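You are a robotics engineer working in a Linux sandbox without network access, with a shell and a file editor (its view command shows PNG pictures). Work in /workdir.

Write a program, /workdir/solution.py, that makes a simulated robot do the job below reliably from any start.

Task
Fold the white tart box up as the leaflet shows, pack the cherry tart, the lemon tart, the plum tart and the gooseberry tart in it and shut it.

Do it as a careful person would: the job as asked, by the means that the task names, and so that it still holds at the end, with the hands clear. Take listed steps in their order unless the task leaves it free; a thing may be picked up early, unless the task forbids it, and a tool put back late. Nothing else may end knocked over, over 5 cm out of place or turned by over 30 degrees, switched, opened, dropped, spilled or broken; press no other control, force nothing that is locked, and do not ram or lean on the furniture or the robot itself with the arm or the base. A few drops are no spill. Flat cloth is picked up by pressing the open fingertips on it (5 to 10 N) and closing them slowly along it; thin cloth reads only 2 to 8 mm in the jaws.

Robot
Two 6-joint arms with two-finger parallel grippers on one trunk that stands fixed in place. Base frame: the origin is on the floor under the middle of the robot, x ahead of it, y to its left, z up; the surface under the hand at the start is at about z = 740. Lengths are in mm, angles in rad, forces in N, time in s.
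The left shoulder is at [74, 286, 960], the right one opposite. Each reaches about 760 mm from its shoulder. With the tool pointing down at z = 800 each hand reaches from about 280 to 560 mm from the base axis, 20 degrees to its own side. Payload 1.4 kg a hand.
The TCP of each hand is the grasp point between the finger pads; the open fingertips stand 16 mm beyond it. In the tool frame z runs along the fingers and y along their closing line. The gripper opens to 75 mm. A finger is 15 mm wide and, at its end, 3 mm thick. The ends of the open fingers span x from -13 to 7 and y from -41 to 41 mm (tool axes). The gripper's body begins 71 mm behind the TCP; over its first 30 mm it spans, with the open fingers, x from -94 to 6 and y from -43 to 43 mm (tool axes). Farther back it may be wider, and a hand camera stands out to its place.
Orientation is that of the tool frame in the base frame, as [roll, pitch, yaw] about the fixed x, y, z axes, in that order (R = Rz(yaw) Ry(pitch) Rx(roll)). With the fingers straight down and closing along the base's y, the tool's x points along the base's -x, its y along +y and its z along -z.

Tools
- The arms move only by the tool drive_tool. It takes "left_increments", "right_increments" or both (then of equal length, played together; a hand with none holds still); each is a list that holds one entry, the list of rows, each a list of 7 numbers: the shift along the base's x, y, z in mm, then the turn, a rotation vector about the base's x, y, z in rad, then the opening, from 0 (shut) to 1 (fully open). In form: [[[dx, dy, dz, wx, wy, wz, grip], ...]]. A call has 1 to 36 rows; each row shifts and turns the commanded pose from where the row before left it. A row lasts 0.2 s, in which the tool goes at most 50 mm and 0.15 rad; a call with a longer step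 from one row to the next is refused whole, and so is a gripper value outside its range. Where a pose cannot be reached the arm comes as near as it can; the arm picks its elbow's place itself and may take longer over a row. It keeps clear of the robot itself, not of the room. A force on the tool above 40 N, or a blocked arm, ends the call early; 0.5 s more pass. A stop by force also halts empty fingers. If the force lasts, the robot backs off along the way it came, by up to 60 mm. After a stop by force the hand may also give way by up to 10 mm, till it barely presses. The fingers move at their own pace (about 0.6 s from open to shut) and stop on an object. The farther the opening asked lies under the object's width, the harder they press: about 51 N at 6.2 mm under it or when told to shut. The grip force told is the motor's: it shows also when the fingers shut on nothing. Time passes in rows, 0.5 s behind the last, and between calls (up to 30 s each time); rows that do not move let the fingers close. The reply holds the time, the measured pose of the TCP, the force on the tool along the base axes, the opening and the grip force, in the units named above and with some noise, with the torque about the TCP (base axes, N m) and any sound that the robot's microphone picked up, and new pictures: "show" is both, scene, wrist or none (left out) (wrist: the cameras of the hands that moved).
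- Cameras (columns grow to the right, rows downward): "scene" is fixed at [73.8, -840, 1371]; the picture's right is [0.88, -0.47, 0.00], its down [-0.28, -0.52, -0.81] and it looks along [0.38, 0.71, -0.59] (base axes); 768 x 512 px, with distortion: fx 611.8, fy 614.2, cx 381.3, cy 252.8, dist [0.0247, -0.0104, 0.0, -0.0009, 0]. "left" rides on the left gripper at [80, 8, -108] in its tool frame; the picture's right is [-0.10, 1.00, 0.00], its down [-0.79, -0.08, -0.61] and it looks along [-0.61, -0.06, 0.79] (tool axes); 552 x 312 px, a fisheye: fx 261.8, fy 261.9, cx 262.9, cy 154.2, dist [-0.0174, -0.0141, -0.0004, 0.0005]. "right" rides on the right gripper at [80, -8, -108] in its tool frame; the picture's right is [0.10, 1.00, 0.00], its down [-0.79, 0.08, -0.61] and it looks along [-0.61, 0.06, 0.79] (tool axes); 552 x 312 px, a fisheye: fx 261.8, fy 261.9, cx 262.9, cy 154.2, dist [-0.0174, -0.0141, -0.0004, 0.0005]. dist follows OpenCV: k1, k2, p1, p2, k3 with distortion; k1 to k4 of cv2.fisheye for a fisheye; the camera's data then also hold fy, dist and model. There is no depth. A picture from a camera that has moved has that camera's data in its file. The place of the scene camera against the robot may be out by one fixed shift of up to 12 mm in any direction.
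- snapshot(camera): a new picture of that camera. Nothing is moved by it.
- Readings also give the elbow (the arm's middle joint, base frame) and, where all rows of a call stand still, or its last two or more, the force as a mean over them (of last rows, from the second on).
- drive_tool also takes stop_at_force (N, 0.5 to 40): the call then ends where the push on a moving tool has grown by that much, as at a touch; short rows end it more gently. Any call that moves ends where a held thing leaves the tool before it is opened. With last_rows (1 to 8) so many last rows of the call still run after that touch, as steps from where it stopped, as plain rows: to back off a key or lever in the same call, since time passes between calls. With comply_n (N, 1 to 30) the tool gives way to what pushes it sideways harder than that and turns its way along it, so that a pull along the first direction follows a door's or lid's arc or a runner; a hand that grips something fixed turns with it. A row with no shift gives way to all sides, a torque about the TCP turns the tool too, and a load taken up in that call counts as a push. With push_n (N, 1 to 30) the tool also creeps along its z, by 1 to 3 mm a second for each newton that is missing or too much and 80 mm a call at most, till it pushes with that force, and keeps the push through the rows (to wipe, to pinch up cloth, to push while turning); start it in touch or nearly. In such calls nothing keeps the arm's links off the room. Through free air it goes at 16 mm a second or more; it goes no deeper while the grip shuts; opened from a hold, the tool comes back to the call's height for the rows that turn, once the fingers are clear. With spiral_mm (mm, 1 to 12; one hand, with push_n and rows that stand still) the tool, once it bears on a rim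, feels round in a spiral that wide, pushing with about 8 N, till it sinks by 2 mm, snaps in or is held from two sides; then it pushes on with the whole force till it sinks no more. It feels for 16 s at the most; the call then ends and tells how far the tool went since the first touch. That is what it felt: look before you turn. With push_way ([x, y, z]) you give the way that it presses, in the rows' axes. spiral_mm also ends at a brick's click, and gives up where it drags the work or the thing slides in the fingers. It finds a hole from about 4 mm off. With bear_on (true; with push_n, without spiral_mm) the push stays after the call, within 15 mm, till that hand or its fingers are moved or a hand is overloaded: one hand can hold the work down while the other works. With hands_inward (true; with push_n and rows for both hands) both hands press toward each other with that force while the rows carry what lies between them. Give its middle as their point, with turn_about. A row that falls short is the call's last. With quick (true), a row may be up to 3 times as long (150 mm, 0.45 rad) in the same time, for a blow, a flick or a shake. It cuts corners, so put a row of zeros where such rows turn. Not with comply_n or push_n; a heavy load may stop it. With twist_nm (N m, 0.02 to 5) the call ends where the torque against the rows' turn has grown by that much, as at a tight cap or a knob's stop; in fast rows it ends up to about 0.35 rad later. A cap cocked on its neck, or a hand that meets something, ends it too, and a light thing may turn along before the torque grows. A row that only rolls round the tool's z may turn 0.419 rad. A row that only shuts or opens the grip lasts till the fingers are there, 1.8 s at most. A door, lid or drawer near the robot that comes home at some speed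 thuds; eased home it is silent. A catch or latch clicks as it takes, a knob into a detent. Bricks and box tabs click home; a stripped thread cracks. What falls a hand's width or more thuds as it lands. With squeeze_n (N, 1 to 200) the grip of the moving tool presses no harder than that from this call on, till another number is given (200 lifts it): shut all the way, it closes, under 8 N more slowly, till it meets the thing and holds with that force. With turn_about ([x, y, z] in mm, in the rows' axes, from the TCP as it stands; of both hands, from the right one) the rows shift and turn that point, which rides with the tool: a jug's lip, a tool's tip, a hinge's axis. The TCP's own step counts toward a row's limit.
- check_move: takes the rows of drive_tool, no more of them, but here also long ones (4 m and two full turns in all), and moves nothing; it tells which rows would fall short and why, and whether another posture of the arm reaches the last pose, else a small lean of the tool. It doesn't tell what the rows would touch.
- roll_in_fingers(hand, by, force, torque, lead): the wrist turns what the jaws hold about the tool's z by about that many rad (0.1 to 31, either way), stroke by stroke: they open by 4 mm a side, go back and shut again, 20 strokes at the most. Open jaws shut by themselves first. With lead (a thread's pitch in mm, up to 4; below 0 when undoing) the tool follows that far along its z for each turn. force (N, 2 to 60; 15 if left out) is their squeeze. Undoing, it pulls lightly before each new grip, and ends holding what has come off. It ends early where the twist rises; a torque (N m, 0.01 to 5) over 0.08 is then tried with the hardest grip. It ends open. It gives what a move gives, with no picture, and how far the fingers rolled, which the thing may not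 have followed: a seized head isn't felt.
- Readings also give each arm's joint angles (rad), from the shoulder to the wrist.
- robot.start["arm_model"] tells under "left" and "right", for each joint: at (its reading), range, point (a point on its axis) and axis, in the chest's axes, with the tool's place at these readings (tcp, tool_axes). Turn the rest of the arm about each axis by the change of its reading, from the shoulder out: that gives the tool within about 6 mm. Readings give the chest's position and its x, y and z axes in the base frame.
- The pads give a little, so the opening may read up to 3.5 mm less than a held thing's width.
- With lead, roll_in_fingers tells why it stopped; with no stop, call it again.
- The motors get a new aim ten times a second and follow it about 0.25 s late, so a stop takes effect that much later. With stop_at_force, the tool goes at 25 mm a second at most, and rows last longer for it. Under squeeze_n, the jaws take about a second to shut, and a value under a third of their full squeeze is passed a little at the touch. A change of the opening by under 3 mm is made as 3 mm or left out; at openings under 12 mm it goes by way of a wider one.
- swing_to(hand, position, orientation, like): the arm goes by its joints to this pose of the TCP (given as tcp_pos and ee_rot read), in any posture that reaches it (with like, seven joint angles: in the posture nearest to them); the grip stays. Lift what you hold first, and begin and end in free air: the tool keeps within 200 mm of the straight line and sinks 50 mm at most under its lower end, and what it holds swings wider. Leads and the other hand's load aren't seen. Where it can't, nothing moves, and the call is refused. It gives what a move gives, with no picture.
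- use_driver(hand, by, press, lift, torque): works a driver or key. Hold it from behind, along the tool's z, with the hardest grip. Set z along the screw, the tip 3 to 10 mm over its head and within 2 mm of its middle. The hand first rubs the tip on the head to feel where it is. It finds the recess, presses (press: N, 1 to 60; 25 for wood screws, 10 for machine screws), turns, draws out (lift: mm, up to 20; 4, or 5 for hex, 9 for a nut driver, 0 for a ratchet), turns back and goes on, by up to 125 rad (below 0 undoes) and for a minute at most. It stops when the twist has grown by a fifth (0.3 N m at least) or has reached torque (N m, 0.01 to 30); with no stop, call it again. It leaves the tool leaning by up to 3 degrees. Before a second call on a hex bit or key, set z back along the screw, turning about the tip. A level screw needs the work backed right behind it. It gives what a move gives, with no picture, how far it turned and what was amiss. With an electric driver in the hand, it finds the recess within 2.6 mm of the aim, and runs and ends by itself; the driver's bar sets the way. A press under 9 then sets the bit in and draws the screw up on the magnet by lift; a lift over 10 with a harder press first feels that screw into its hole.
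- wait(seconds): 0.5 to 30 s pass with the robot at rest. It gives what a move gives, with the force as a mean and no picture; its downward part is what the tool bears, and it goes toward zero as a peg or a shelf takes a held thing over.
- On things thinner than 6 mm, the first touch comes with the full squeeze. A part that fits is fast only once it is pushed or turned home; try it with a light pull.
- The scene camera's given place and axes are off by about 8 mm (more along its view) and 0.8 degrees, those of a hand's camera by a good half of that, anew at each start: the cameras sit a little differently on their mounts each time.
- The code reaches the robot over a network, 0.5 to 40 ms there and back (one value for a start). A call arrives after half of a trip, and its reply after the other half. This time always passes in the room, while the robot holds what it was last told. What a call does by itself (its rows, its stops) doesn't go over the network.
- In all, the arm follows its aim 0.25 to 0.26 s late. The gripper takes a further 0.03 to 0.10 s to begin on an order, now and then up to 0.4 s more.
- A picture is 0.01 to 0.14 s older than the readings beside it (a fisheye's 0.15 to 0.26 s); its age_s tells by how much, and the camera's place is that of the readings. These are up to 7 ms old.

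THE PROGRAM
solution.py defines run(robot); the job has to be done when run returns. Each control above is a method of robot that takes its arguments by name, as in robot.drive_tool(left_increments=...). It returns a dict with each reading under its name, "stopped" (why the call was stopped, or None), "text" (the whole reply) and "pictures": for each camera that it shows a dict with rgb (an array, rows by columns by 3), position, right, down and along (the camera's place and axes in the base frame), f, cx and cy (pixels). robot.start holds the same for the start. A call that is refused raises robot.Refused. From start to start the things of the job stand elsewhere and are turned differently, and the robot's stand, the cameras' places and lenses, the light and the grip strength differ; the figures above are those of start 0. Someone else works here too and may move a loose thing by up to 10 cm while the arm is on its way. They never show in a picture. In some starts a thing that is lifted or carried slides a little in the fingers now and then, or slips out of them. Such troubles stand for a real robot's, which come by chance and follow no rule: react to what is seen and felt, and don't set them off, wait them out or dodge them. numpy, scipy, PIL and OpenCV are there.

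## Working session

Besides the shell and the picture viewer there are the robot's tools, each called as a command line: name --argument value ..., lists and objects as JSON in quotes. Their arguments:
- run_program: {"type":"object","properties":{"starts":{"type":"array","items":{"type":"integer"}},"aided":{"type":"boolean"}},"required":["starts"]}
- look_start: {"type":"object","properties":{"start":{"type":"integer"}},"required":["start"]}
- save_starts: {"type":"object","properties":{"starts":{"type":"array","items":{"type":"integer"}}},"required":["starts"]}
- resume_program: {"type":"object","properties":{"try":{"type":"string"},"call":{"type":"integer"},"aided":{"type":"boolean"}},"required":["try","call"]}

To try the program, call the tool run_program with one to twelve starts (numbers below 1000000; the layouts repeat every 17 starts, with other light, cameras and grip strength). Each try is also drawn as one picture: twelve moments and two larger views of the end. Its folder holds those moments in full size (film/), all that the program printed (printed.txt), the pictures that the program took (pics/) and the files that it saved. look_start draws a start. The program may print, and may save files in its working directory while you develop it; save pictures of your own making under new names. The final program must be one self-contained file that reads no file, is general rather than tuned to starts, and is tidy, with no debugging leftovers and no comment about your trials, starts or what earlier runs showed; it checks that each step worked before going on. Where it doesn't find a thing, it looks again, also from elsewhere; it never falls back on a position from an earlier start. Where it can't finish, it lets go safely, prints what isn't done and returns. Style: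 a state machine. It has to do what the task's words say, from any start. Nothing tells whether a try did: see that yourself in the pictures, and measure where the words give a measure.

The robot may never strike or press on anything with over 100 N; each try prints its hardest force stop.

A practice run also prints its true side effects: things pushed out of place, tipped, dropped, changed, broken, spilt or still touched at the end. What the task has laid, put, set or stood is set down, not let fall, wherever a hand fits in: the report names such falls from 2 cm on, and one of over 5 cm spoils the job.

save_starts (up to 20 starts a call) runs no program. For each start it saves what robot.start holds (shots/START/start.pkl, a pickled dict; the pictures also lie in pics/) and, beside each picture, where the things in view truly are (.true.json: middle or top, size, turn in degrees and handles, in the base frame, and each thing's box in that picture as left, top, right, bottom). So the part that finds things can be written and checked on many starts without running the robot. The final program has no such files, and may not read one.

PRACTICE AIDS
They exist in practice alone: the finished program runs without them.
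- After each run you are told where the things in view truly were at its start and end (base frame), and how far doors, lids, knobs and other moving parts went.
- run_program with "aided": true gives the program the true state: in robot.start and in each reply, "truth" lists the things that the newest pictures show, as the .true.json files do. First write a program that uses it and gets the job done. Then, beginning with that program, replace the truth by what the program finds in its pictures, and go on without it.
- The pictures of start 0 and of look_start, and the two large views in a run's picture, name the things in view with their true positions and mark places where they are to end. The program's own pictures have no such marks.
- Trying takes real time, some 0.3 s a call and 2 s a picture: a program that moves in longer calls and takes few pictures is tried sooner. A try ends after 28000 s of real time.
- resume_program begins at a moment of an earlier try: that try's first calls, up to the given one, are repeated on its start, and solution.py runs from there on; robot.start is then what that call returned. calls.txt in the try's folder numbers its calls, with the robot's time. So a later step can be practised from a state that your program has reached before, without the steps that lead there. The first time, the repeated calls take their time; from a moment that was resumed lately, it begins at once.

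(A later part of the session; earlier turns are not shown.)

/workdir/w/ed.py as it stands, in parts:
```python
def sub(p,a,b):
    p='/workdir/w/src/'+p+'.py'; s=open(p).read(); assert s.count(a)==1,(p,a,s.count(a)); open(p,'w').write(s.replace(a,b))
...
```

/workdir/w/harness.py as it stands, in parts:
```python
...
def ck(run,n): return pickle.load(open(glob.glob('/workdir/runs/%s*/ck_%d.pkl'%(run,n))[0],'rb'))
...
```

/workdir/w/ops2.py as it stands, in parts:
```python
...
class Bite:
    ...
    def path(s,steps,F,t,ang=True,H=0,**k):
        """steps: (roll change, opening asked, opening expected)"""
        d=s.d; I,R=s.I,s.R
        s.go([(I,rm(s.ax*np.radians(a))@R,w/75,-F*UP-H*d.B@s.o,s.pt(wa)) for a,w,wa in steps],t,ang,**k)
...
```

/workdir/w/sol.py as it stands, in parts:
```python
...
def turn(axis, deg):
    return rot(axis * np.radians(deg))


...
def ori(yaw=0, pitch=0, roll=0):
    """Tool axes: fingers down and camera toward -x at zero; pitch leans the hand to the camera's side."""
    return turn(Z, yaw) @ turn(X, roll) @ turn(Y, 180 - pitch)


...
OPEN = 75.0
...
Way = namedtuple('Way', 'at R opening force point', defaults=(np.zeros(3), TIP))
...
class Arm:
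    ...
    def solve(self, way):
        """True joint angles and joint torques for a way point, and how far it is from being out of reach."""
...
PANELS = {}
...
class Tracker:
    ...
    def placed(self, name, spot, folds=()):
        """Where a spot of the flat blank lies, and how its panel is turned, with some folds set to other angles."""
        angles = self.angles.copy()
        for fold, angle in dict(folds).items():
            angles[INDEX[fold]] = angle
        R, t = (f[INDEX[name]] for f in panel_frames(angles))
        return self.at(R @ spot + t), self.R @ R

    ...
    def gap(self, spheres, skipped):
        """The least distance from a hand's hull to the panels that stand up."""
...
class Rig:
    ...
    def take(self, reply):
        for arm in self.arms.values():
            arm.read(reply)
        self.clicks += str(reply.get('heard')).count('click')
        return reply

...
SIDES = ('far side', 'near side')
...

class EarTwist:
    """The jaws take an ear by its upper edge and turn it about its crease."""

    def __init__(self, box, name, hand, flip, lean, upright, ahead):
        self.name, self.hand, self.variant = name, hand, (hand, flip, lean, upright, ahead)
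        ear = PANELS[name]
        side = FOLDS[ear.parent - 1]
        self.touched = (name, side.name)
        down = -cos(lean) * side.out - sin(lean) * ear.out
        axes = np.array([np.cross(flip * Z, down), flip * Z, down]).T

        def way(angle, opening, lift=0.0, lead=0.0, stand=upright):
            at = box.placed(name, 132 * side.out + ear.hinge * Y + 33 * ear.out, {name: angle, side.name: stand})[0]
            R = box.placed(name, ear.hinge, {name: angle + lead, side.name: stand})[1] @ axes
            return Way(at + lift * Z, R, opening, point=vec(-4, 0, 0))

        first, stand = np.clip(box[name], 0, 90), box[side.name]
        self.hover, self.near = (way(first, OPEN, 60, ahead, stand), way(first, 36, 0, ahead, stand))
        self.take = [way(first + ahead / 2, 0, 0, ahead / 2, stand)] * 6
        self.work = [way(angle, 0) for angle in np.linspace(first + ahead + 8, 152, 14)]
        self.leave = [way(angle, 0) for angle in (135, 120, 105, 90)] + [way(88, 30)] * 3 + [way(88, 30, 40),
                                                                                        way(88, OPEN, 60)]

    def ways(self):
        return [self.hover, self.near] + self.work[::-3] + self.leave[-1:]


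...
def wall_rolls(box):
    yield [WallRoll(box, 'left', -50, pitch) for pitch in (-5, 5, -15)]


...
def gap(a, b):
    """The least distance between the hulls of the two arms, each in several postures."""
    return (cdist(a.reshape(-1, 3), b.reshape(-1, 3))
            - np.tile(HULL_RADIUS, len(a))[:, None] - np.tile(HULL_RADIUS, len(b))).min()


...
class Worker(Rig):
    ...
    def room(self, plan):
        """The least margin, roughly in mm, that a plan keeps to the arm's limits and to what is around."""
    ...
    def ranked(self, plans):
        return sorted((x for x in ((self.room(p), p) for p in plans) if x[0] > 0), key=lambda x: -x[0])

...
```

```bash
cd /workdir; ls runs | tail -20; cat runs/081_start5/log.txt; cat runs/082_start12/log.txt; cat w/tr.py; cat w/lg.py
```

```text
078_start16
078_start8
079_start11
079_start13
079_start14
079_start9
080_start0
080_start1
080_start10
080_start12
080_start15
080_start16
080_start2
080_start3
080_start4
080_start5
080_start6
080_start8
081_start5
082_start12
#396 t943 lock the front wall
    room 23 (right,-30,35,20,28,17) (left,-50,-5)
    #401 r q0.77 (383 -2 y-2) d(-0 +13 +1.9) fr=28/29 ri=4/3 in=42/42 NS=74/75 NFE=90/89 NBE=89/89 FS=80/80 FFE=91/90 FBE=90/90
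    #407 l q0.54 (384 -2 y-2) d(-1 +12 +1.9)
    #414 F[ 0.  0. -0.] w45 fr=29 ri=4 in=42 NS=74 FS=80 NFE=90 FFE=91
    #416 F[ 1.  1. -0.] w45 fr=43 ri=5 in=46 NS=74 FS=80 NFE=90 FFE=91
    #418 F[1. 2. 3.] w45 fr=62 ri=5 in=47 NS=74 FS=80 NFE=90 FFE=91
    #420 F[0. 2. 1.] w45 fr=80 ri=6 in=47 NS=74 FS=80 NFE=90 FFE=91
    #422 F[-1.  3.  2.] w45 fr=81 ri=6 in=47 NS=74 FS=80 NFE=90 FFE=91
    #424 F[1. 3. 3.] w45 fr=82 ri=6 in=47 NS=74 FS=80 NFE=90 FFE=91
    #426 F[-0.  2.  0.] w45 fr=88 ri=6 in=47 NS=74 FS=80 NFE=90 FFE=91
    #428 F[-1.  2. -0.] w45 fr=91 ri=6 in=46 NS=74 FS=80 NFE=93 FFE=92
    #430 F[0. 2. 0.] w45 fr=92 ri=8 in=53 NS=74 FS=80 NFE=97 FFE=101
    #432 F[1. 4. 4.] w45 fr=93 ri=10 in=58 NS=75 FS=80 NFE=99 FFE=104
    #434 F[ 0.  5. 13.] w42 fr=93 ri=11 in=65 NS=76 FS=80 NFE=100 FFE=106
    #436 F[ 0.  6. 14.] w42 fr=93 ri=12 in=68 NS=76 FS=80 NFE=101 FFE=106
    #438 F[ 1.  7. 15.] w42 fr=93 ri=13 in=71 NS=77 FS=80 NFE=102 FFE=106
    #440 F[ 1.  5. 20.] w42 fr=93 ri=14 in=73 NS=78 FS=80 NFE=103 FFE=106
    #442 F[ 1.  7. 20.] w42 fr=93 ri=15 in=74 NS=78 FS=79 NFE=103 FFE=106
    #444 F[ 2.  6. 20.] w42 fr=93 ri=16 in=74 NS=79 FS=79 NFE=103 FFE=106
    #446 F[ 1.  6. 24.] w35 fr=93 ri=16 in=75 NS=79 FS=79 NFE=103 FFE=105
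    #448 F[ 1.  5. 22.] w35 fr=93 ri=17 in=75 NS=80 FS=80 NFE=104 FFE=105
    #450 F[ 1.  5. 23.] w35 fr=93 ri=18 in=75 NS=80 FS=80 NFE=104 FFE=105
    #452 F[ 0.  5. 27.] w28 fr=93 ri=18 in=76 NS=80 FS=80 NFE=104 FFE=105
    #454 F[ 2.  5. 25.] w28 fr=92 ri=18 in=77 NS=80 FS=81 NFE=104 FFE=105
    #456 F[ 1.  5. 26.] w28 fr=92 ri=18 in=78 NS=81 FS=81 NFE=104 FFE=105
    #458 F[-0.  6. 27.] w25 fr=92 ri=11 in=88 NS=81 FS=82 NFE=102 FFE=103
    #460 F[ 1.  6. 31.] w25 fr=92 ri=8 in=93 NS=81 FS=82 NFE=100 FFE=102
    #462 F[ 0.  5. 30.] w24 fr=92 ri=7 in=94 NS=82 FS=82 NFE=100 FFE=102
    #464 F[ 0.  2. 18.] w18 fr=91 ri=6 in=105 NS=84 FS=85 NFE=97 FFE=98
    #466 F[12.  1. 28.] w10 fr=90 ri=12 in=120 NS=84 FS=84 NFE=90 FFE=90
    #468 F[13. -0. 28.] w10 fr=90 ri=13 in=120 NS=85 FS=85 NFE=91 FFE=91
    #470 F[14.  1. 30.] w10 fr=90 ri=13 in=121 NS=85 FS=85 NFE=91 FFE=91
    #472 F[14.  0. 30.] w10 fr=90 ri=13 in=121 NS=85 FS=85 NFE=91 FFE=91
    #474 F[13. -0. 31.] w9 fr=90 ri=13 in=123 NS=85 FS=85 NFE=90 FFE=90
    #476 F[14. -0. 30.] w10 fr=90 ri=14 in=122 NS=85 FS=85 NFE=90 FFE=90
    #478 F[ 1. -0. -0.] w75 fr=53 ri=6 in=74 NS=75 FS=80 NFE=87 FFE=88
    #480 l q0.64/0.65/0.68/0.64/0.68/0.65/0.66 (384 -1 y-2) d(+0 +11 +2.1) fr=53/45! ri=6/53! in=74/36! NFE=87/89
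#383 t876 lock the front wall
    room 23 (right,-30,35,20,28,17) (left,-50,-5)
    #390 r q0.87 (387 0 y-1) d(-7 +3 +0.4) fr=28/28 ri=1/4 in=66/63 NS=77/77 NFE=91/90 NBE=91/90 FS=81/82 FFE=91/91 FBE=90/90
    #396 l q0.69 (386 0 y-1) d(-6 +2 +0.3)
    #401 F[ 1.  1. -1.] w45 fr=29 ri=1 in=67 NS=77 FS=81 NFE=91 FFE=91
    #403 F[0. 1. 1.] w44 fr=34 ri=2 in=78 NS=77 FS=81 NFE=91 FFE=91
    #405 F[1. 1. 1.] w45 fr=35 ri=4 in=96 NS=77 FS=81 NFE=91 FFE=91
    #407 F[-0.  0. -0.] w44 fr=47 ri=5 in=102 NS=77 FS=81 NFE=91 FFE=91
    #409 F[-0.  0.  0.] w45 fr=50 ri=5 in=98 NS=77 FS=81 NFE=91 FFE=91
    #411 F[-0.  2. -2.] w45 fr=62 ri=4 in=88 NS=77 FS=81 NFE=91 FFE=91
    #413 F[-0.  1. -2.] w45 fr=62 ri=4 in=89 NS=77 FS=81 NFE=91 FFE=91
    #415 F[-1.  2. -0.] w45 fr=61 ri=4 in=90 NS=77 FS=81 NFE=91 FFE=91
    #417 F[-2.  2.  0.] w45 fr=65 ri=4 in=93 NS=77 FS=81 NFE=91 FFE=91
    #419 F[-2.  4.  1.] w45 fr=74 ri=4 in=92 NS=77 FS=81 NFE=91 FFE=91
    #421 F[-2.  1.  7.] w42 fr=83 ri=4 in=95 NS=80 FS=81 NFE=104 FFE=91
    #423 F[-2. -1. 13.] w43 fr=91 ri=4 in=96 NS=84 FS=81 NFE=117 FFE=97
    #425 F[-2. -1. 13.] w43 fr=92 ri=4 in=96 NS=85 FS=81 NFE=117 FFE=99
    #427 F[-1. -4. 12.] w43 fr=92 ri=4 in=97 NS=85 FS=81 NFE=117 FFE=99
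    #429 F[-1. -2. 21.] w41 fr=91 ri=1 in=101 NS=86 FS=82 NFE=116 FFE=98
    #431 F[-1. -2. 20.] w40 fr=91 ri=0 in=104 NS=87 FS=82 NFE=116 FFE=97
    #433 F[ 1. -2. 17.] w36 fr=88 ri=6 in=111 NS=92 FS=83 NFE=107 FFE=89
    #435 F[-1. -3. 20.] w33 fr=89 ri=-1 in=119 NS=92 FS=83 NFE=106 FFE=90
    #437 F[-1. -2. 22.] w33 fr=89 ri=-1 in=120 NS=92 FS=83 NFE=106 FFE=90
    #439 F[ 0. -2. 22.] w33 fr=89 ri=-1 in=120 NS=92 FS=83 NFE=105 FFE=90
    #441 F[-1. -0. 21.] w32 fr=90 ri=-1 in=121 NS=92 FS=83 NFE=105 FFE=90
    #443 F[ 1. -3. 26.] w32 fr=90 ri=-1 in=122 NS=92 FS=83 NFE=105 FFE=90
    #445 F[ 1. -2. 25.] w32 fr=90 ri=-1 in=122 NS=92 FS=83 NFE=104 FFE=90
    #447 F[-1.  0. 11.] w29 fr=90 ri=2 in=123 NS=92 FS=84 NFE=102 FFE=90
    #449 F[11.  0. 24.] w22 fr=90 ri=8 in=126 NS=92 FS=85 NFE=97 FFE=90
    #451 F[ 9. -1. 22.] w21 fr=91 ri=12 in=125 NS=92 FS=85 NFE=96 FFE=90
    #453 F[ 7. -1. 27.] w21 fr=90 ri=13 in=127 NS=92 FS=86 NFE=95 FFE=90
    #455 F[ 3.  0. 28.] w20 fr=90 ri=13 in=128 NS=86 FS=86 NFE=90 FFE=90
    #457 F[10. -1. 25.] w17 fr=90 ri=20 in=128 NS=86 FS=86 NFE=90 FFE=90
    #459 F[ 6. -0. 26.] w17 fr=90 ri=22 in=127 NS=86 FS=86 NFE=90 FFE=90
    #461 F[-0. -0. -0.] w75 fr=52 ri=18 in=84 NS=82 FS=81 NFE=88 FFE=88
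    #463 l q0.57/0.81/0.81/0.80/0.81/0.80/0.81 (387 1 y-1) d(-9 +1 +0.7) fr=52/49 ri=18/39! in=84/63! NS=82/77 NFE=88/90 FFE=88/91
"""tr.py run n0 n1 hand : trace of calls with the fingertip in the true box frame"""
from harness import *
def trace(run,n0,n1,hand):
    cks=sorted(int(f.split('_')[-1][:-4]) for f in glob.glob('/workdir/runs/%s/look_*.pkl'%run)); 
    box=None
    for n,name,k,r in calls(run):
        if n in cks and n<=n1 and (n>=n0 or n==max(c for c in cks if c<=n0)):
            _,h,box,pic,T,fr=pickle.load(open('/workdir/runs/%s/look_%d.pkl'%(run,n),'rb'))
            try: box.see_carton(h,View(pic,box.screens(h,[])))
            except Exception as e: print(e)
        if n0<=n<=n1 and name!='snapshot' and (hand+'_increments' in k or name=='wait'):
            a=box.arms[hand]; a.read(r); 
            tcp,R=a.forward(a.q+a.offset)[:2]; tip=(tcp+R@TIP-box.origin)@box.R; Rb=box.R.T@R
            print(n,'%2d'%len(k.get(hand+'_increments',[[]])[0]),'tip',tip.round(0),'z',(Rb[:,2]*100).round(),'w%.0f g%.0f'%(a.opening,r[hand+'_grip_force']),'F',(np.array(r[hand+'_force'])@box.R).round(0),k.get('squeeze_n',''),r.get('heard') or '',(r.get('stopped') or '')[17:60])
if __name__=='__main__':
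    trace(sys.argv[1].replace('s','_start'),int(sys.argv[2]),int(sys.argv[3]),sys.argv[4])
import sys,glob,re,itertools
AB={'find the things':'find','raise a side':'S1','raise the far side':'FS','raise the near side':'NS','crease the inner wall':'in','raise the front wall':'fr','lock the front wall':'lock','fold the far wing':'FW','fold the near wing':'NW','fold the flap':'fl','crease the back wall':'ba','raise the lid':'lid','pack the tarts':'pack','shut the lid':'shut','press the lid home':'press','bring the carton within reach':'MOVE','find the carton again':'REFIND','put the tart down':'PUT','find the tarts':'TARTS'}
verbose='-v' in sys.argv
for a in [a for a in sys.argv[1:] if a[0]!='-']:
  for d in sorted(glob.glob('/workdir/runs/%s*'%a.replace('s','_start')) if 's' not in a else glob.glob('/workdir/runs/'+a.replace('s','_start')),key=lambda d:int(d.split('start')[1])):
    L=open(d+'/log.txt').read().split('\n'); st=[]; odd=[]; cur=''; q=[]
    for l in L:
        m=re.match(r'#(\d+) t(\d+) (.*)',l)
        if m: cur=AB.get(m[3],'ear'); st.append((cur,m[1])); continue
        m=re.search(r' q([\d./]+)',l)
        if m: q.append(max(map(float,m[1].split('/'))))
        if re.search(r'FAIL|UPSET|NO PLAN|\d!|>>|tilt',l) and 'click' not in l and not l.startswith('END'):
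            l=re.sub(r'; the commanded pose is now the measured one|stopped in |\(hand on something outside\)','',l.strip()); l=re.sub(r'\(-?\d+ -?\d+ y-?\d+\) ','',l); odd.append('   [%s] %s'%(cur,l[:130]))
    g=[(k,list(v)) for k,v in itertools.groupby(st,key=lambda x:x[0])]
    print(d.split('/')[-1],' '.join('%s%s'%(k,'*%d'%len(v) if len(v)>1 else '') for k,v in g)[:420],'minq',min(q or [0]))
    lim=40 if verbose else 6
    print('\n'.join(odd[:lim]+(['   ... %d more'%(len(odd)-lim)] if len(odd)>lim else []))) if odd else 0
    cp=[l for l in L if 'count_packed' in l][-1:]
    if cp: print('   ',re.findall(r'([A-Za-z])\([^)]*\)d\([^)]*\)in(\([^)]*\))',cp[0]))
    try: print('   ',open(d+'/printed.txt').read().strip()[-300:].split('Not done')[0][-200:])
    except: pass
```

View /workdir/w/leaf.png

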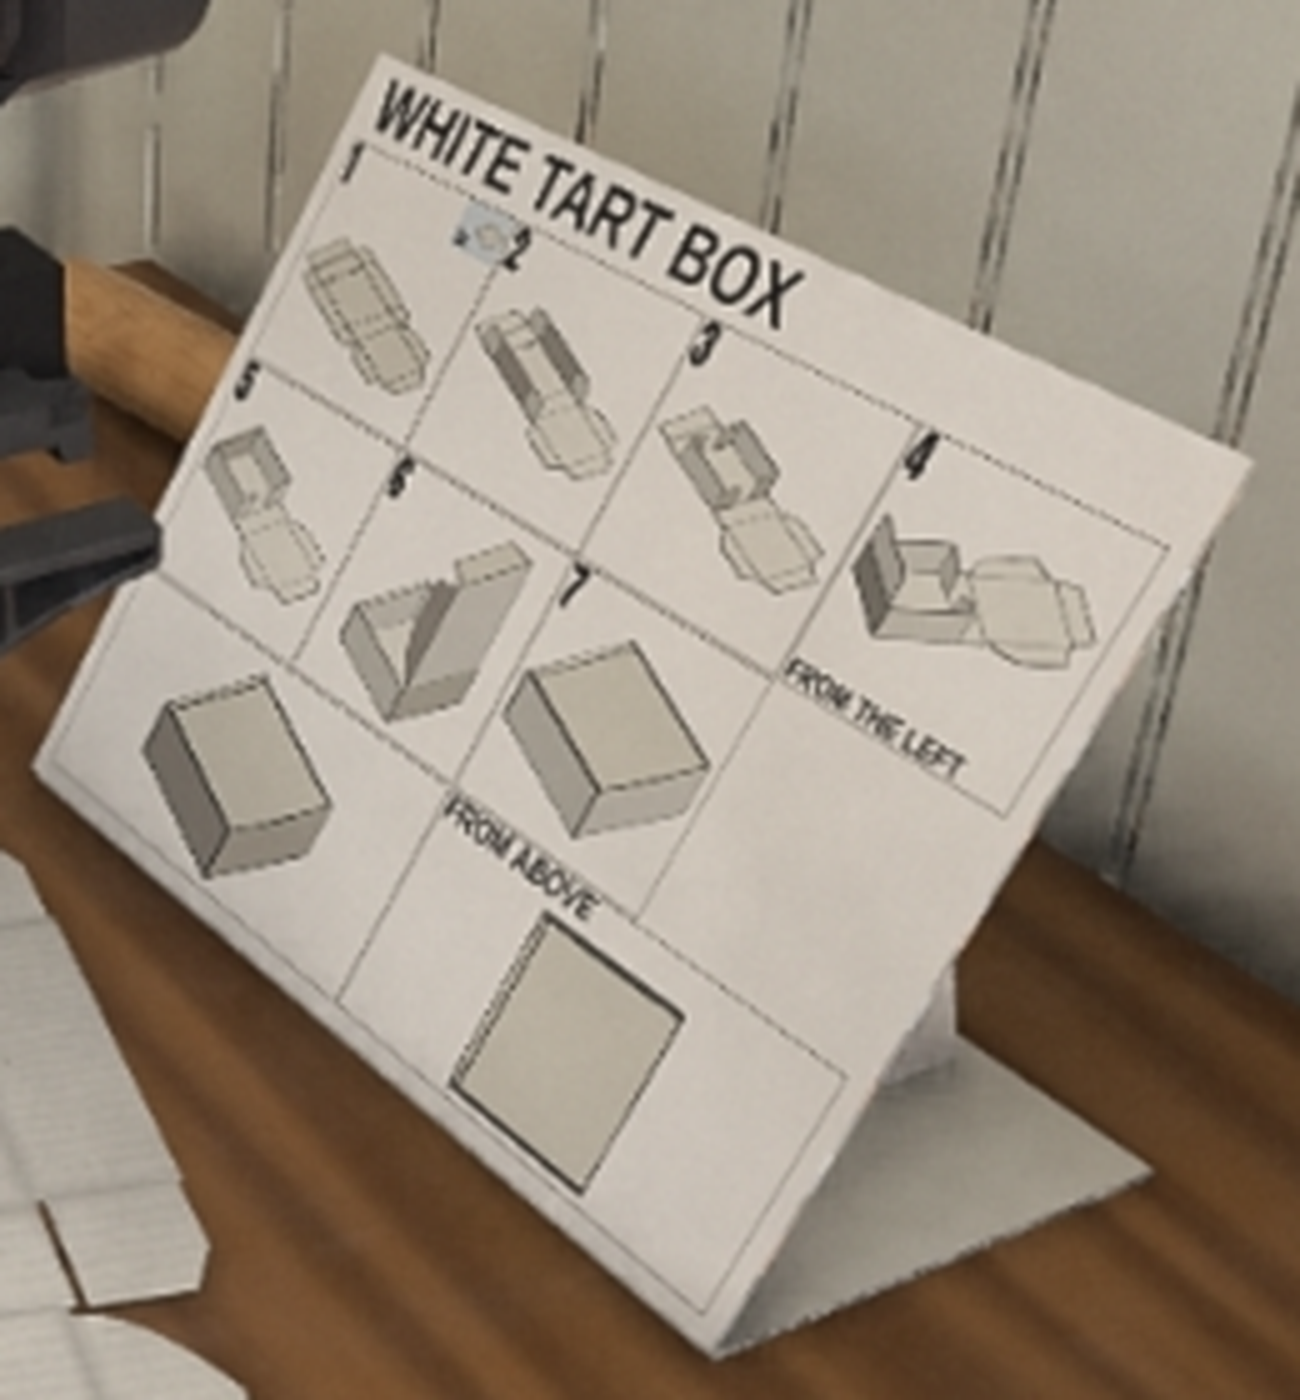

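```bash
cd /workdir/w; cat ed.py build.py dry2.py; grep -h "FS=\|NS=" /workdir/runs/080_start*/log.txt | grep -v "FE=" | head -5; for s in 0 1 2 3 4 5 8 10 12 15 16; do echo "== $s"; awk '/fold in the far back ear/{exit} {print}' /workdir/runs/080_start$s/log.txt | grep -o "room [0-9]* [a-z]* side([^)]*)\|[NF]S=[0-9?]*/[0-9]*!*" | tr '\n' ' ' | sed 's/room //g; s/ side//g'; echo; done
```

```text
def sub(p,a,b):
    p='/workdir/w/src/'+p+'.py'; s=open(p).read(); assert s.count(a)==1,(p,a,s.count(a)); open(p,'w').write(s.replace(a,b))
def cut(p,a,b,new=''):
    p='/workdir/w/src/'+p+'.py'; s=open(p).read(); i=s.index(a); k=s.index(b,i) if b else len(s); open(p,'w').write(s[:i]+new+s[k:])
import glob
src=''.join(open(f).read() for f in sorted(glob.glob('/workdir/w/src/*.py')))
open('/workdir/w/sol.py','w').write(src)
import sys; sys.path.insert(0,'/workdir/w')
from harness import *
import json
os.chdir('/tmp')
class Fake:
    Refused=Exception
    def __init__(s,n):
        s.start=pickle.load(open(f'/workdir/shots/{n}/start.pkl','rb')); s.start['truth']=json.load(open(f'/workdir/shots/{n}/pics/000_scene.true.json'))['things']; s.start.update(stopped=None,text='')
        s.arms={h:Arm(h,s.start) for h in HANDS}; s.r=dict(s.start); s.worst={}; s.rows=0; s.calls=0
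    def adopt(s,job):
        for h in HANDS: s.arms[h].command=job.arms[h].command
    def snapshot(s,camera): return {k:s.start[k] for k in ('pictures','truth')}
    def check_move(s,**k): return dict(s.r,text='fine')
    def wait(s,**k): return s.r
    def drive_tool(s,**k):
        s.calls+=1; s.r=dict(s.r); n=max(len(v[0]) for kk,v in k.items() if kk.endswith('increments')); s.rows+=n; assert n<=36
        for i in range(n):
            for h,a in s.arms.items():
                if h+'_increments' in k:
                    r=np.array(k[h+'_increments'][0][i]); assert np.linalg.norm(r[:3])<=50 and np.linalg.norm(r[3:6])<=0.15,r
                    a.command=a.command[0]+r[:3],rot(r[3:6])@a.command[1]; a.opening=75*r[6]
                a.q,spare=a.inverse(*a.command); m=min((a.q-a.limits[:,0]).min(),(a.limits[:,1]-a.q).min())
                if spare<0 or m<0: s.flag('reach '+h,min(spare,m*200))
            H=[a.hull(a.q,a.opening) for a in s.arms.values()]; g=(np.linalg.norm(H[0][:,None]-H[1],axis=2)-HULL_RADIUS-HULL_RADIUS[:,None]).min()
            if g<8: s.flag('gap',g)
        for h,a in s.arms.items():
            q=np.zeros(7); q[JOINTS]=a.q; s.r.update({h+'_joint angles':q,h+'_tcp_pos':a.command[0],h+'_ee_rot':Rotation.from_matrix(a.command[1]).as_euler('xyz'),h+'_opening':a.opening})
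        if s.worst: print('  !call',s.calls,{k:round(v) for k,v in s.worst.items()},[a.command[0].round().tolist() for a in s.arms.values()]); s.worst={}
        return s.r
    def flag(s,k,v): s.worst[k]=min(s.worst.get(k,99),v)
def things(j):
    T={}
    for c in ('scene','left','right'):
        for t in json.load(open(f'/workdir/shots/{j.robot.robot.k}/pics/000_{c}.true.json'))['things']: T[t['name']]=t
    b=T['white tart box']; j.box.R=turn(Z,b['yaw']-180); j.box.origin=vec(*b['centre'][:2],740)-j.box.R[:,1]*1.8; j.carton_seen=True
    j.table.tarts={n:vec(*T[n+' tart']['centre'][:2],740) for n in FILLINGS}; c=j.table.cells
    j.table.seen[:]=True; j.table.bare[:]=(c[...,0]>min(b['centre'][0]-150,220))&(np.abs(c[...,1])<600)
    j.table.white[:]=(c[...,0]>b['centre'][0]+200)&(np.abs(c[...,1]-b['centre'][1]+70)<200); j.table.bare&=~j.table.white
    under=(cdist(c.reshape(-1,3),j.box.marks()).min(1)<30).reshape(c.shape[:2]); j.table.bare&=~under; j.table.seen&=~under
def look(j,hand):
    for n,(a,d) in (j.box.guesses or [{}])[0].items(): j.box.expect(n,a,d)
    for n in j.box.ranges:
        if j.box[n]>60 and n!='inner' and 'ear' not in n: j.box.expect(n,86 if 'wing' in n else 77 if 'side' in n else 58,1)
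    if j.stage==len(STATES)-1 and j.box.guesses: j.box.expect('lid',92,1)
    j.box.ranges,j.box.guesses={},[]
def count(j,h,v):
    for n,f in list(j.table.tarts.items()):
        if j.in_carton(f): j.table.packed[n]=(j.table.tarts.pop(n)-j.box.origin)@j.box.R
_ft=Worker.find_tarts
def ft(j,chart=False):
    for x,y,yaw,pitch in TABLE_LOOKOUTS: j.go({h:j.lookout(h,x,y*a.side,yaw,pitch) for h,a in j.arms.items()})
Worker.survey=lambda j,*a:things(j); Worker.look=look; Worker.find_tarts=ft; Worker.spot_tart=lambda *a:0; Worker.count_packed=count; Rig.view=lambda *a:None
Tracker.see_carton=lambda *a:True; Folder.grip_point=lambda *a:GRIP; Folder.check_grip=lambda *a:None; Arm.correct=lambda s:0
_f=Fake.__init__
def init(s,n): _f(s,n); s.k=n
Fake.__init__=init; Fake.Refused=KeyboardInterrupt
if __name__=='__main__':
    for n in sys.argv[1:] or [14]:
        f=Fake(int(n)); t=time.time(); j=fresh(f); j.work()
        print(n,'dry done',f.calls,'calls',f.rows,'rows %.0f s'%(time.time()-t))
    #69 r q0.63 (399 -37 y-13) d(-2 +9 +0.9) NS=11/12
    #79 r q0.64 (399 -37 y-13) d(-2 +9 +1.0) NS=29/30
    #87 r q0.74 (400 -37 y-13) d(-2 +10 +1.0) NS=73/73
    #115 l q0.72 (385 -7 y-1) d(-5 +12 +0.8) FS=11/12
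    #125 l q0.67 (385 -7 y-1) d(-5 +11 +0.9) FS=29/29
== 0
25 near(right,-60,0,5,38) NS=11/12 NS=29/30 NS=73/73 19 far(left,60,180,5,38) FS=11/12 FS=29/29 FS=78/77 34 near(left,60,180,20,38) NS=79/79 
== 1
24 near(left,60,180,5,38) NS=5/6 NS=14/17 NS=27/29 NS=62/62 19 far(left,60,180,5,38) FS=5/5 FS=15/14 FS=30/29 FS=62/60 FS=80/79 32 near(left,60,180,20,38) NS=76/77 
== 2
26 near(left,60,180,5,38) NS=11/13 NS=29/32 NS=73/73 19 far(left,60,180,5,38) FS=11/13 FS=30/31 FS=76/76 34 near(left,60,180,20,38) NS=80/81 
== 3
25 near(right,-60,0,5,38) NS=11/13 NS=29/30 NS=78/78 19 far(left,60,180,5,38) FS=12/11 FS=29/24 FS=40/37 FS=69/68 FS=80/78 
== 4
20 near(left,30,0,5,38) 28 near(left,0,180,20,22) NS=11/10 NS=17/16 NS=21/20 NS=22/24 NS=25/27 28 near(left,-30,180,20,22) NS=28/29 28 near(left,0,180,20,22) NS=30/33 22 near(left,-60,0,-20,22) NS=50/52 NS=45/49 19 far(left,60,180,5,38) FS=12/11 FS=29/28 FS=81/79 22 near(left,60,180,20,38) NS=80/80 
== 5
20 near(right,-60,0,5,38) 21 near(left,60,180,20,38) NS=4/3 NS=13/15 23 near(left,60,180,20,33) NS=27/30 33 near(left,60,180,20,22) NS=32/35 NS=49/50 18 far(left,60,180,5,38) FS=4/7 FS=16/16 FS=31/30 FS=72/71 FS=80/78 22 near(right,-60,0,20,38) NS=74/75 
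== 8

== 10
22 near(right,-30,180,5,38) 24 near(left,60,180,20,38) NS=10/9 NS=24/28 NS=36/38 23 near(left,60,180,20,33) NS=72/73 19 far(right,-60,0,5,38) FS=12/11 FS=30/29 FS=80/78 34 near(left,60,180,20,38) NS=80/80 
== 12
22 near(left,60,180,5,38) 24 near(left,60,180,20,38) NS=4/4 NS=13/11 NS=28/30 NS=82/81 19 far(left,60,180,5,38) FS=10/12 FS=27/27 FS=60/59 FS=81/79 
== 15
23 near(left,60,0,-5,38) NS=10/9 NS=25/26 NS=38/38 NS=80/80 19 far(left,60,180,5,38) FS=2/3 FS=14/14 FS=31/30 FS=74/72 FS=81/79 
== 16
26 near(left,-60,0,5,38) NS=7/6 NS=15/16 NS=31/32 NS=76/75 19 far(left,60,180,5,38) FS=12/12 FS=28/27 FS=40/39 FS=81/79 
```

```bash
cd /workdir/w; for s in 12 0 10 16 2; do echo "== $s"; awk '/lock the front/{n++} n>1{exit} /raise the near side/{p=1} p{print}' /workdir/runs/080_start$s/log.txt | grep -v "^    room" | cut -c1-150 | grep -B1 "[NF]S=" | grep -v "^--" | tail -8; done
```

```text
== 12
    #216 r q0.77 (371 -5 y1) d(-6 +3 +0.6)
    #226 r q0.83 (371 -5 y1) d(-6 +3 +0.4) FS=77/78 FBE=90/91
    #262 r q0.70 (371 -5 y1) d(-3 +3 +1.1)
    #272 r q0.81 (371 -5 y1) d(-6 +1 +0.8) NS=79/79 NBE=91/91
#310 t664 crease the inner wall
    #312 l q0.79 (375 -7 y4) d(-7 -0 +0.1) in=9/4 FS=81/80
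    #396 l q0.68 (386 0 y-1) d(-7 +2 +0.3)
    #432 l q0.59/0.77/0.81/0.76/0.80/0.78/0.80 (387 1 y-1) d(-8 +1 +0.7) fr=52/49 ri=19/38! in=84/64! NS=82/77 NFE=88/90 FFE=88/91
== 0
#149 t309 raise the near side
    #151 l q0.71 (382 -8 y-1) d(-3 +12 +1.6) NS=79/79
    #222 r q0.85 (382 -9 y-1) d(-4 +12 +2.0) in=?/3
    #228 l q0.68 (382 -9 y-1) d(-4 +12 +1.9) NS=79/76
== 10
#161 t369 raise the near side
    #163 l q0.75 (394 -13 y-1) d(-14 +13 +1.8) NS=80/80
#299 t796 crease the inner wall
    #301 l q0.73 (420 -37 y7) d(-18 +14 +2.0) ri=4/7 in=76/72 FS=80/81
== 16
#310 t697 crease the inner wall
    #312 l q0.81 (396 10 y5) d(-3 -10 -1.6) in=23/22 FS=82/83
== 2
#199 t368 raise the near side
    #201 l q0.78 (377 5 y1) d(+4 -0 -0.1) NS=80/81
    #444 >> stopped in row 2 (left hand): the held thing left the tool; the commanded pose is now the measured one 
    #449 l q0.43/0.54/0.55/0.55/0.54/0.55/0.53 (380 1 y1) d(-0 +3 -0.2) fr=51/54 ri=2/10! in=43/58! NS=72/82! NFE=84/90
```

```bash
cd /workdir/w; cat > /tmp/e.py <<'EOF'
import sys; sys.path.insert(0,'/workdir/w')
from ed import *
sub('d_plan','''class EarTwist:''','''class Brace:
    """The jaws take a side wall, stand it upright and press the carton down by it."""

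    def __init__(self, box, name, hand, along, flip, pitch):
        self.hand, self.variant = hand, (name, hand, along, flip, pitch)
        side = PANELS[name]
        self.touched = (name,)

        def way(stand, opening, out=0.0, press=0.0):
            at, R = box.placed(name, (112 + out) * side.out + along * Y, {name: stand})
            return Way(at, R @ turn(side.axis, -90) @ ori(90 + flip, pitch), opening, -press * Z, np.zeros(3))

        self.hover, self.near = way(box[name], OPEN, 70), way(box[name], 30)
        self.take = [self.near._replace(opening=0)] * 6 + [way(88, 0, 0, 4), way(92, 0, 0, 15)]
        self.ease = way(88, 0, 0, 15)
        self.leave = [way(85, 0)] + [way(85, 30)] * 3 + [way(85, 30, 45), way(85, OPEN, 70)]

    def ways(self):
        return [self.hover, self.near, self.take[-1], self.leave[-1]]


def braces(box, names, hand):
    return [Brace(box, name, hand, *variant) for name in names
            for variant in itertools.product((-20, -45), (0, 180), (-40, -25, -10, 10, 25))]


class EarTwist:''')
EOF
python3 /tmp/e.py; cat > /tmp/t.py <<'EOF'
import sys; sys.path.insert(0,'/workdir/w')
from harness import *
for run,n in (('080_start5',396),('080_start12',383),('080_start0',338),('080_start16',352)):
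    j=ck(run,n); box=j.box; print(run,box.origin,box.yaw)
    rolls=j.ranked(next(wall_rolls(box))); print([(round(r),p.variant) for r,p in rolls])
    for name in SIDES:
        print([(round(r),round(gap(p.hulls,rolls[0][1].hulls)),p.variant[2:]) for r,p in j.ranked(braces(box,[name],'right'))])
EOF
python3 /tmp/t.py
```

```text
080_start5 [382.1  11.8 739.8] 0.1450148182626108
[(23, ('left', -50, -5)), (23, ('left', -50, 5)), (23, ('left', -50, -15))]
[(31, -20, (-20, 0, 25)), (28, 4, (-45, 0, 25)), (12, -15, (-45, 180, -10)), (11, 20, (-45, 180, -25)), (10, -4, (-20, 180, -25)), (7, 59, (-45, 180, -40)), (5, 34, (-20, 180, -40)), (5, -36, (-20, 180, -10))]
[(38, -20, (-45, 0, 10)), (37, -27, (-20, 0, 10)), (36, -5, (-20, 0, 25)), (32, -35, (-45, 0, -10)), (27, 8, (-45, 0, 25)), (20, -37, (-20, 0, -10)), (5, -42, (-20, 0, -25)), (3, -50, (-45, 0, -25))]
080_start12 [379.8   3.  739.6] -0.6519688067378924
[(23, ('left', -50, -5)), (23, ('left', -50, 5)), (23, ('left', -50, -15))]
[(32, -21, (-20, 0, 25)), (28, 3, (-45, 0, 25)), (11, 20, (-45, 180, -25)), (7, 58, (-45, 180, -40)), (4, 34, (-20, 180, -40)), (2, -16, (-45, 180, -10)), (2, -4, (-20, 180, -25))]
[(38, -27, (-20, 0, 10)), (37, -20, (-45, 0, 10)), (36, -5, (-20, 0, 25)), (33, -35, (-45, 0, -10)), (26, 8, (-45, 0, 25)), (21, -40, (-20, 0, -10)), (5, -41, (-20, 0, -25)), (4, -50, (-45, 0, -25))]
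080_start0 [382.2   4.7 739.6] -0.2276320635583443
[(23, ('left', -50, -5)), (23, ('left', -50, 5)), (23, ('left', -50, -15))]
[(27, 3, (-45, 0, 25)), (22, -21, (-20, 0, 25)), (11, -16, (-45, 180, -10)), (11, 19, (-45, 180, -25)), (10, -4, (-20, 180, -25)), (9, -37, (-20, 180, -10)), (6, 58, (-45, 180, -40)), (5, 34, (-20, 180, -40))]
[(38, -27, (-20, 0, 10)), (37, -19, (-45, 0, 10)), (36, -5, (-20, 0, 25)), (33, -36, (-45, 0, -10)), (26, 8, (-45, 0, 25)), (20, -39, (-20, 0, -10)), (5, -42, (-20, 0, -25)), (4, -50, (-45, 0, -25))]
080_start16 [404.   -6.2 739.4] 6.1597553203379425
[(22, ('left', -50, -5)), (22, ('left', -50, 5)), (22, ('left', -50, -15))]
[(18, -38, (-20, 180, -10)), (13, -19, (-45, 180, -10)), (12, 14, (-45, 180, -25)), (9, -9, (-20, 180, -25)), (7, 52, (-45, 180, -40)), (5, 28, (-20, 180, -40)), (3, -2, (-45, 0, 25))]
[(38, -34, (-20, 0, 10)), (37, -10, (-45, 0, 10)), (36, -5, (-20, 0, 25)), (31, -41, (-45, 0, -10)), (26, 8, (-45, 0, 25)), (19, -45, (-20, 0, -10)), (10, 23, (-45, 180, -25)), (6, -44, (-20, 0, -25)), (5, 34, (-20, 180, -40)), (5, 56, (-45, 180, -40)), (3, -52, (-45, 0, -25))]
```

```bash
cd /workdir/w; cat > /tmp/t.py <<'EOF'
import sys; sys.path.insert(0,'/workdir/w')
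from harness import *
for run,n in (('080_start5',396),('080_start16',352)):
    j=ck(run,n); box=j.box; print(run,box.origin,box.yaw)
    rolls=j.ranked(next(wall_rolls(box))); L=rolls[0][1]; arm=j.arms['right']
    for name in SIDES:
      for along,flip,pitch in [(a,f,p*(1 if f==0 else -1)) for a in (-30,-45) for f in (0,180) for p in (25,33,42,50)]:
        p=Brace(box,name,'right',along,flip,pitch); r=j.room(p)
        if r<0 and not hasattr(p,'hulls'): print(name,along,flip,pitch,'limit',round(r)); continue
        print(name,along,flip,pitch,'room',round(r),'lim',[round(arm.solve(w)[2]) for w in p.ways()],'gaps',[round(gap(p.hulls[[2,4]],h[None])) for h in L.hulls], 'all',round(gap(p.hulls,L.hulls)))
EOF
python3 /tmp/t.py
```

```text
080_start5 [382.1  11.8 739.8] 0.1450148182626108
far side -30 0 25 room 32 lim [49, 52, 32, 52] gaps [174, 168, 155, 119, 101, 73, 35, 21, 14, 15, -2, 17, 34, 95, 64, 30, 29, 12, 15, 4] all -11
far side -30 0 33 room 30 lim [52, 52, 30, 52] gaps [186, 181, 167, 132, 112, 84, 47, 34, 28, 26, 9, 27, 53, 106, 77, 42, 40, 20, 21, 13] all 4
far side -30 0 42 room 26 lim [52, 52, 28, 52] gaps [200, 196, 183, 146, 127, 100, 62, 50, 42, 38, 24, 41, 64, 121, 90, 57, 53, 33, 34, 27] all 18
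far side -30 0 50 room 20 lim [52, 52, 27, 52] gaps [213, 208, 195, 158, 139, 114, 76, 65, 53, 49, 38, 56, 77, 132, 103, 72, 65, 44, 44, 41] all 32
far side -30 180 -25 room 0 lim [24, 22, 19, 21] gaps [200, 193, 180, 144, 124, 97, 64, 36, 10, 7, 24, 22, 44, 120, 84, 57, 32, 9, 6, 16] all 6
far side -30 180 -33 room -1 lim [25, 23, 21, 23] gaps [215, 208, 195, 160, 140, 116, 82, 55, 29, 26, 41, 38, 61, 135, 105, 76, 52, 29, 26, 37] all 26
far side -30 180 -42 room 0 lim [23, 21, 21, 22] gaps [233, 225, 212, 177, 157, 134, 103, 78, 52, 49, 63, 60, 83, 153, 123, 97, 76, 52, 49, 61] all 48
far side -30 180 -50 room 1 lim [18, 16, 17, 17] gaps [248, 226, 216, 183, 171, 149, 119, 99, 73, 70, 76, 80, 103, 167, 139, 113, 97, 73, 70, 62] all 46
far side -45 0 25 room 28 lim [52, 52, 32, 52] gaps [187, 182, 168, 132, 113, 87, 50, 36, 27, 29, 12, 31, 48, 107, 77, 44, 41, 22, 24, 17] all 4
far side -45 0 33 room 22 lim [52, 52, 31, 52] gaps [198, 194, 181, 145, 125, 99, 61, 48, 41, 37, 23, 41, 63, 119, 90, 56, 53, 32, 32, 27] all 18
far side -45 0 42 room 15 lim [52, 52, 29, 52] gaps [213, 209, 195, 158, 139, 114, 76, 65, 54, 50, 38, 56, 75, 133, 102, 72, 66, 45, 46, 41] all 32
far side -45 0 50 room 9 lim [52, 52, 27, 52] gaps [226, 221, 208, 170, 151, 128, 91, 80, 65, 61, 53, 71, 87, 144, 115, 87, 79, 57, 57, 56] all 47
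far side -45 180 -25 room 11 lim [31, 29, 25, 28] gaps [212, 206, 192, 156, 137, 111, 78, 50, 24, 21, 37, 34, 56, 132, 99, 71, 46, 23, 20, 31] all 20
far side -45 180 -33 room 12 lim [33, 31, 25, 30] gaps [227, 221, 207, 172, 152, 128, 97, 69, 44, 40, 55, 51, 75, 147, 118, 91, 67, 44, 40, 52] all 40
far side -45 180 -42 room 6 lim [32, 30, 24, 30] gaps [245, 238, 224, 190, 170, 146, 115, 92, 67, 64, 77, 74, 97, 165, 135, 110, 91, 67, 64, 76] all 63
far side -45 180 -50 room 1 lim [28, 26, 23, 27] gaps [261, 238, 228, 194, 180, 161, 131, 113, 88, 85, 89, 94, 118, 178, 151, 126, 111, 88, 85, 76] all 61
near side -30 0 25 room 36 lim [52, 52, 36, 52] gaps [140, 141, 125, 92, 69, 43, 17, 8, 5, 15, 33, 13, 4, 60, 27, 15, 21, 18, 20, 48] all 4
near side -30 0 33 room 33 lim [52, 52, 34, 52] gaps [154, 156, 140, 107, 84, 58, 31, 19, 20, 30, 43, 22, 14, 75, 42, 27, 36, 33, 35, 60] all 12
near side -30 0 42 room 26 lim [52, 52, 31, 52] gaps [170, 173, 157, 124, 101, 75, 46, 35, 37, 47, 58, 38, 29, 91, 59, 41, 53, 49, 52, 76] all 26
near side -30 0 50 room 20 lim [52, 52, 29, 52] gaps [185, 181, 169, 126, 108, 90, 60, 50, 52, 62, 71, 50, 43, 106, 74, 55, 67, 63, 67, 83] all 36
near side -30 180 -25 limit -40
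near side -30 180 -33 limit -33
near side -30 180 -42 limit -29
near side -30 180 -50 limit -29
near side -45 0 25 room 27 lim [52, 52, 36, 52] gaps [155, 155, 139, 106, 83, 57, 31, 22, 19, 29, 43, 24, 17, 72, 41, 29, 34, 30, 33, 62] all 8
near side -45 0 33 room 21 lim [52, 52, 34, 52] gaps [169, 170, 154, 121, 98, 72, 46, 34, 34, 44, 55, 37, 29, 88, 56, 41, 49, 45, 49, 75] all 22
near side -45 0 42 room 14 lim [52, 52, 32, 52] gaps [185, 187, 171, 138, 115, 90, 61, 50, 51, 62, 70, 51, 44, 104, 73, 56, 66, 62, 66, 91] all 35
near side -45 0 50 room 7 lim [52, 52, 30, 52] gaps [200, 195, 183, 141, 122, 104, 75, 65, 66, 77, 84, 64, 57, 119, 88, 70, 81, 76, 80, 96] all 47
near side -45 180 -25 limit -32
near side -45 180 -33 limit -24
near side -45 180 -42 limit -19
near side -45 180 -50 limit -19
080_start16 [404.   -6.2 739.4] 6.1597553203379425
far side -30 0 25 limit -40
far side -30 0 33 room 30 lim [46, 52, 30, 52] gaps [163, 166, 152, 129, 111, 85, 47, 34, 25, 21, 2, 27, 49, 104, 77, 42, 32, 12, 14, 11] all -2
far side -30 0 42 room 26 lim [52, 52, 28, 52] gaps [176, 180, 166, 142, 123, 100, 62, 50, 35, 31, 17, 41, 64, 117, 89, 57, 46, 26, 26, 25] all 11
far side -30 0 50 room 19 lim [52, 52, 27, 52] gaps [188, 193, 178, 154, 135, 115, 76, 65, 48, 44, 31, 56, 77, 128, 101, 72, 58, 37, 38, 39] all 25
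far side -30 180 -25 room 0 lim [40, 39, 26, 39] gaps [174, 179, 166, 140, 121, 98, 58, 30, 5, 2, 22, 16, 44, 116, 83, 52, 27, 4, 1, 16] all 0
far side -30 180 -33 room -1 lim [44, 43, 25, 43] gaps [189, 194, 181, 156, 136, 113, 76, 48, 24, 20, 39, 32, 61, 131, 103, 70, 47, 24, 20, 37] all 20
far side -30 180 -42 room 1 lim [46, 45, 23, 46] gaps [205, 210, 197, 173, 154, 130, 99, 71, 46, 43, 60, 53, 83, 148, 119, 93, 71, 47, 43, 58] all 43
far side -30 180 -50 room 2 lim [46, 45, 22, 46] gaps [220, 218, 206, 183, 169, 145, 115, 92, 67, 64, 76, 74, 103, 162, 134, 109, 91, 67, 64, 56] all 42
far side -45 0 25 room 3 lim [3, 52, 32, 52] gaps [162, 167, 152, 129, 111, 88, 50, 36, 27, 24, 4, 31, 39, 103, 76, 45, 33, 15, 17, 14] all -2
far side -45 0 33 room 22 lim [52, 52, 30, 52] gaps [175, 179, 165, 141, 122, 99, 61, 48, 35, 31, 16, 41, 63, 115, 88, 57, 45, 25, 25, 25] all 12
far side -45 0 42 room 15 lim [52, 52, 29, 52] gaps [188, 193, 179, 154, 135, 115, 76, 65, 47, 43, 31, 56, 75, 128, 101, 72, 59, 38, 39, 40] all 25
far side -45 0 50 room 9 lim [52, 52, 27, 52] gaps [201, 206, 191, 166, 147, 128, 91, 80, 59, 55, 45, 71, 87, 140, 114, 87, 71, 50, 50, 54] all 40
far side -45 180 -25 room 12 lim [47, 46, 27, 46] gaps [186, 191, 178, 153, 134, 110, 71, 44, 19, 15, 34, 28, 56, 128, 97, 65, 42, 18, 15, 31] all 14
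far side -45 180 -33 room 12 lim [51, 50, 25, 50] gaps [200, 206, 193, 169, 149, 125, 90, 62, 38, 35, 52, 45, 75, 144, 114, 84, 62, 38, 34, 52] all 34
far side -45 180 -42 room 6 lim [52, 52, 24, 52] gaps [217, 223, 209, 187, 167, 142, 112, 85, 61, 58, 73, 67, 97, 161, 131, 106, 85, 62, 58, 71] all 58
far side -45 180 -50 room 2 lim [52, 52, 22, 52] gaps [232, 230, 218, 194, 181, 157, 128, 106, 82, 79, 89, 87, 116, 174, 145, 122, 106, 82, 78, 70] all 57
near side -30 0 25 room 36 lim [52, 52, 36, 52] gaps [112, 128, 112, 93, 69, 43, 17, 8, 5, 15, 32, 13, 4, 60, 25, 15, 26, 21, 21, 49] all 4
near side -30 0 33 room 32 lim [52, 52, 35, 52] gaps [125, 143, 127, 108, 85, 59, 31, 19, 20, 30, 43, 22, 14, 75, 40, 27, 41, 35, 36, 62] all 12
near side -30 0 42 room 25 lim [52, 52, 33, 52] gaps [142, 160, 145, 125, 102, 76, 46, 35, 37, 47, 58, 38, 29, 91, 57, 41, 57, 51, 53, 78] all 26
near side -30 0 50 room 19 lim [52, 52, 31, 52] gaps [157, 171, 156, 127, 109, 91, 60, 50, 52, 62, 71, 50, 43, 105, 72, 56, 71, 65, 68, 85] all 36
near side -30 180 -25 limit 0
near side -30 180 -33 room -1 lim [8, 13, 16, 13] gaps [158, 172, 157, 135, 114, 92, 62, 57, 56, 66, 79, 53, 27, 104, 73, 62, 70, 65, 69, 89] all 27
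near side -30 180 -42 room 1 lim [15, 19, 20, 18] gaps [175, 177, 163, 133, 115, 99, 79, 72, 71, 81, 98, 73, 48, 113, 88, 73, 85, 80, 84, 90] all 48
near side -30 180 -50 room 1 lim [17, 21, 20, 19] gaps [190, 176, 161, 132, 114, 97, 78, 75, 83, 95, 97, 92, 68, 112, 94, 72, 88, 87, 95, 89] all 57
near side -45 0 25 room 26 lim [52, 52, 37, 52] gaps [127, 142, 126, 106, 84, 58, 31, 22, 19, 29, 43, 24, 19, 72, 40, 29, 38, 32, 34, 64] all 8
near side -45 0 33 room 20 lim [52, 52, 35, 52] gaps [140, 157, 141, 122, 99, 73, 46, 34, 34, 44, 55, 37, 29, 87, 55, 41, 53, 47, 50, 76] all 22
near side -45 0 42 room 13 lim [52, 52, 33, 52] gaps [157, 174, 158, 138, 115, 90, 61, 50, 51, 62, 70, 51, 44, 104, 72, 56, 70, 64, 67, 92] all 35
near side -45 0 50 room 7 lim [52, 52, 31, 52] gaps [172, 185, 171, 141, 123, 105, 75, 65, 66, 77, 84, 64, 57, 119, 86, 70, 85, 78, 81, 98] all 47
near side -45 180 -25 room 10 lim [10, 14, 20, 16] gaps [153, 170, 155, 134, 112, 91, 56, 55, 55, 64, 74, 47, 23, 102, 72, 56, 68, 64, 68, 86] all 23
near side -45 180 -33 room 10 lim [19, 23, 27, 24] gaps [171, 186, 170, 149, 126, 105, 76, 69, 68, 78, 94, 65, 40, 116, 86, 74, 82, 78, 82, 103] all 40
near side -45 180 -42 room 3 lim [27, 31, 27, 30] gaps [188, 192, 177, 147, 129, 112, 92, 85, 84, 94, 110, 87, 62, 126, 100, 86, 98, 93, 97, 104] all 62
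near side -45 180 -50 room 0 lim [31, 35, 26, 33] gaps [204, 190, 176, 146, 128, 110, 91, 89, 98, 108, 111, 103, 82, 125, 105, 85, 103, 101, 109, 103] all 71
```

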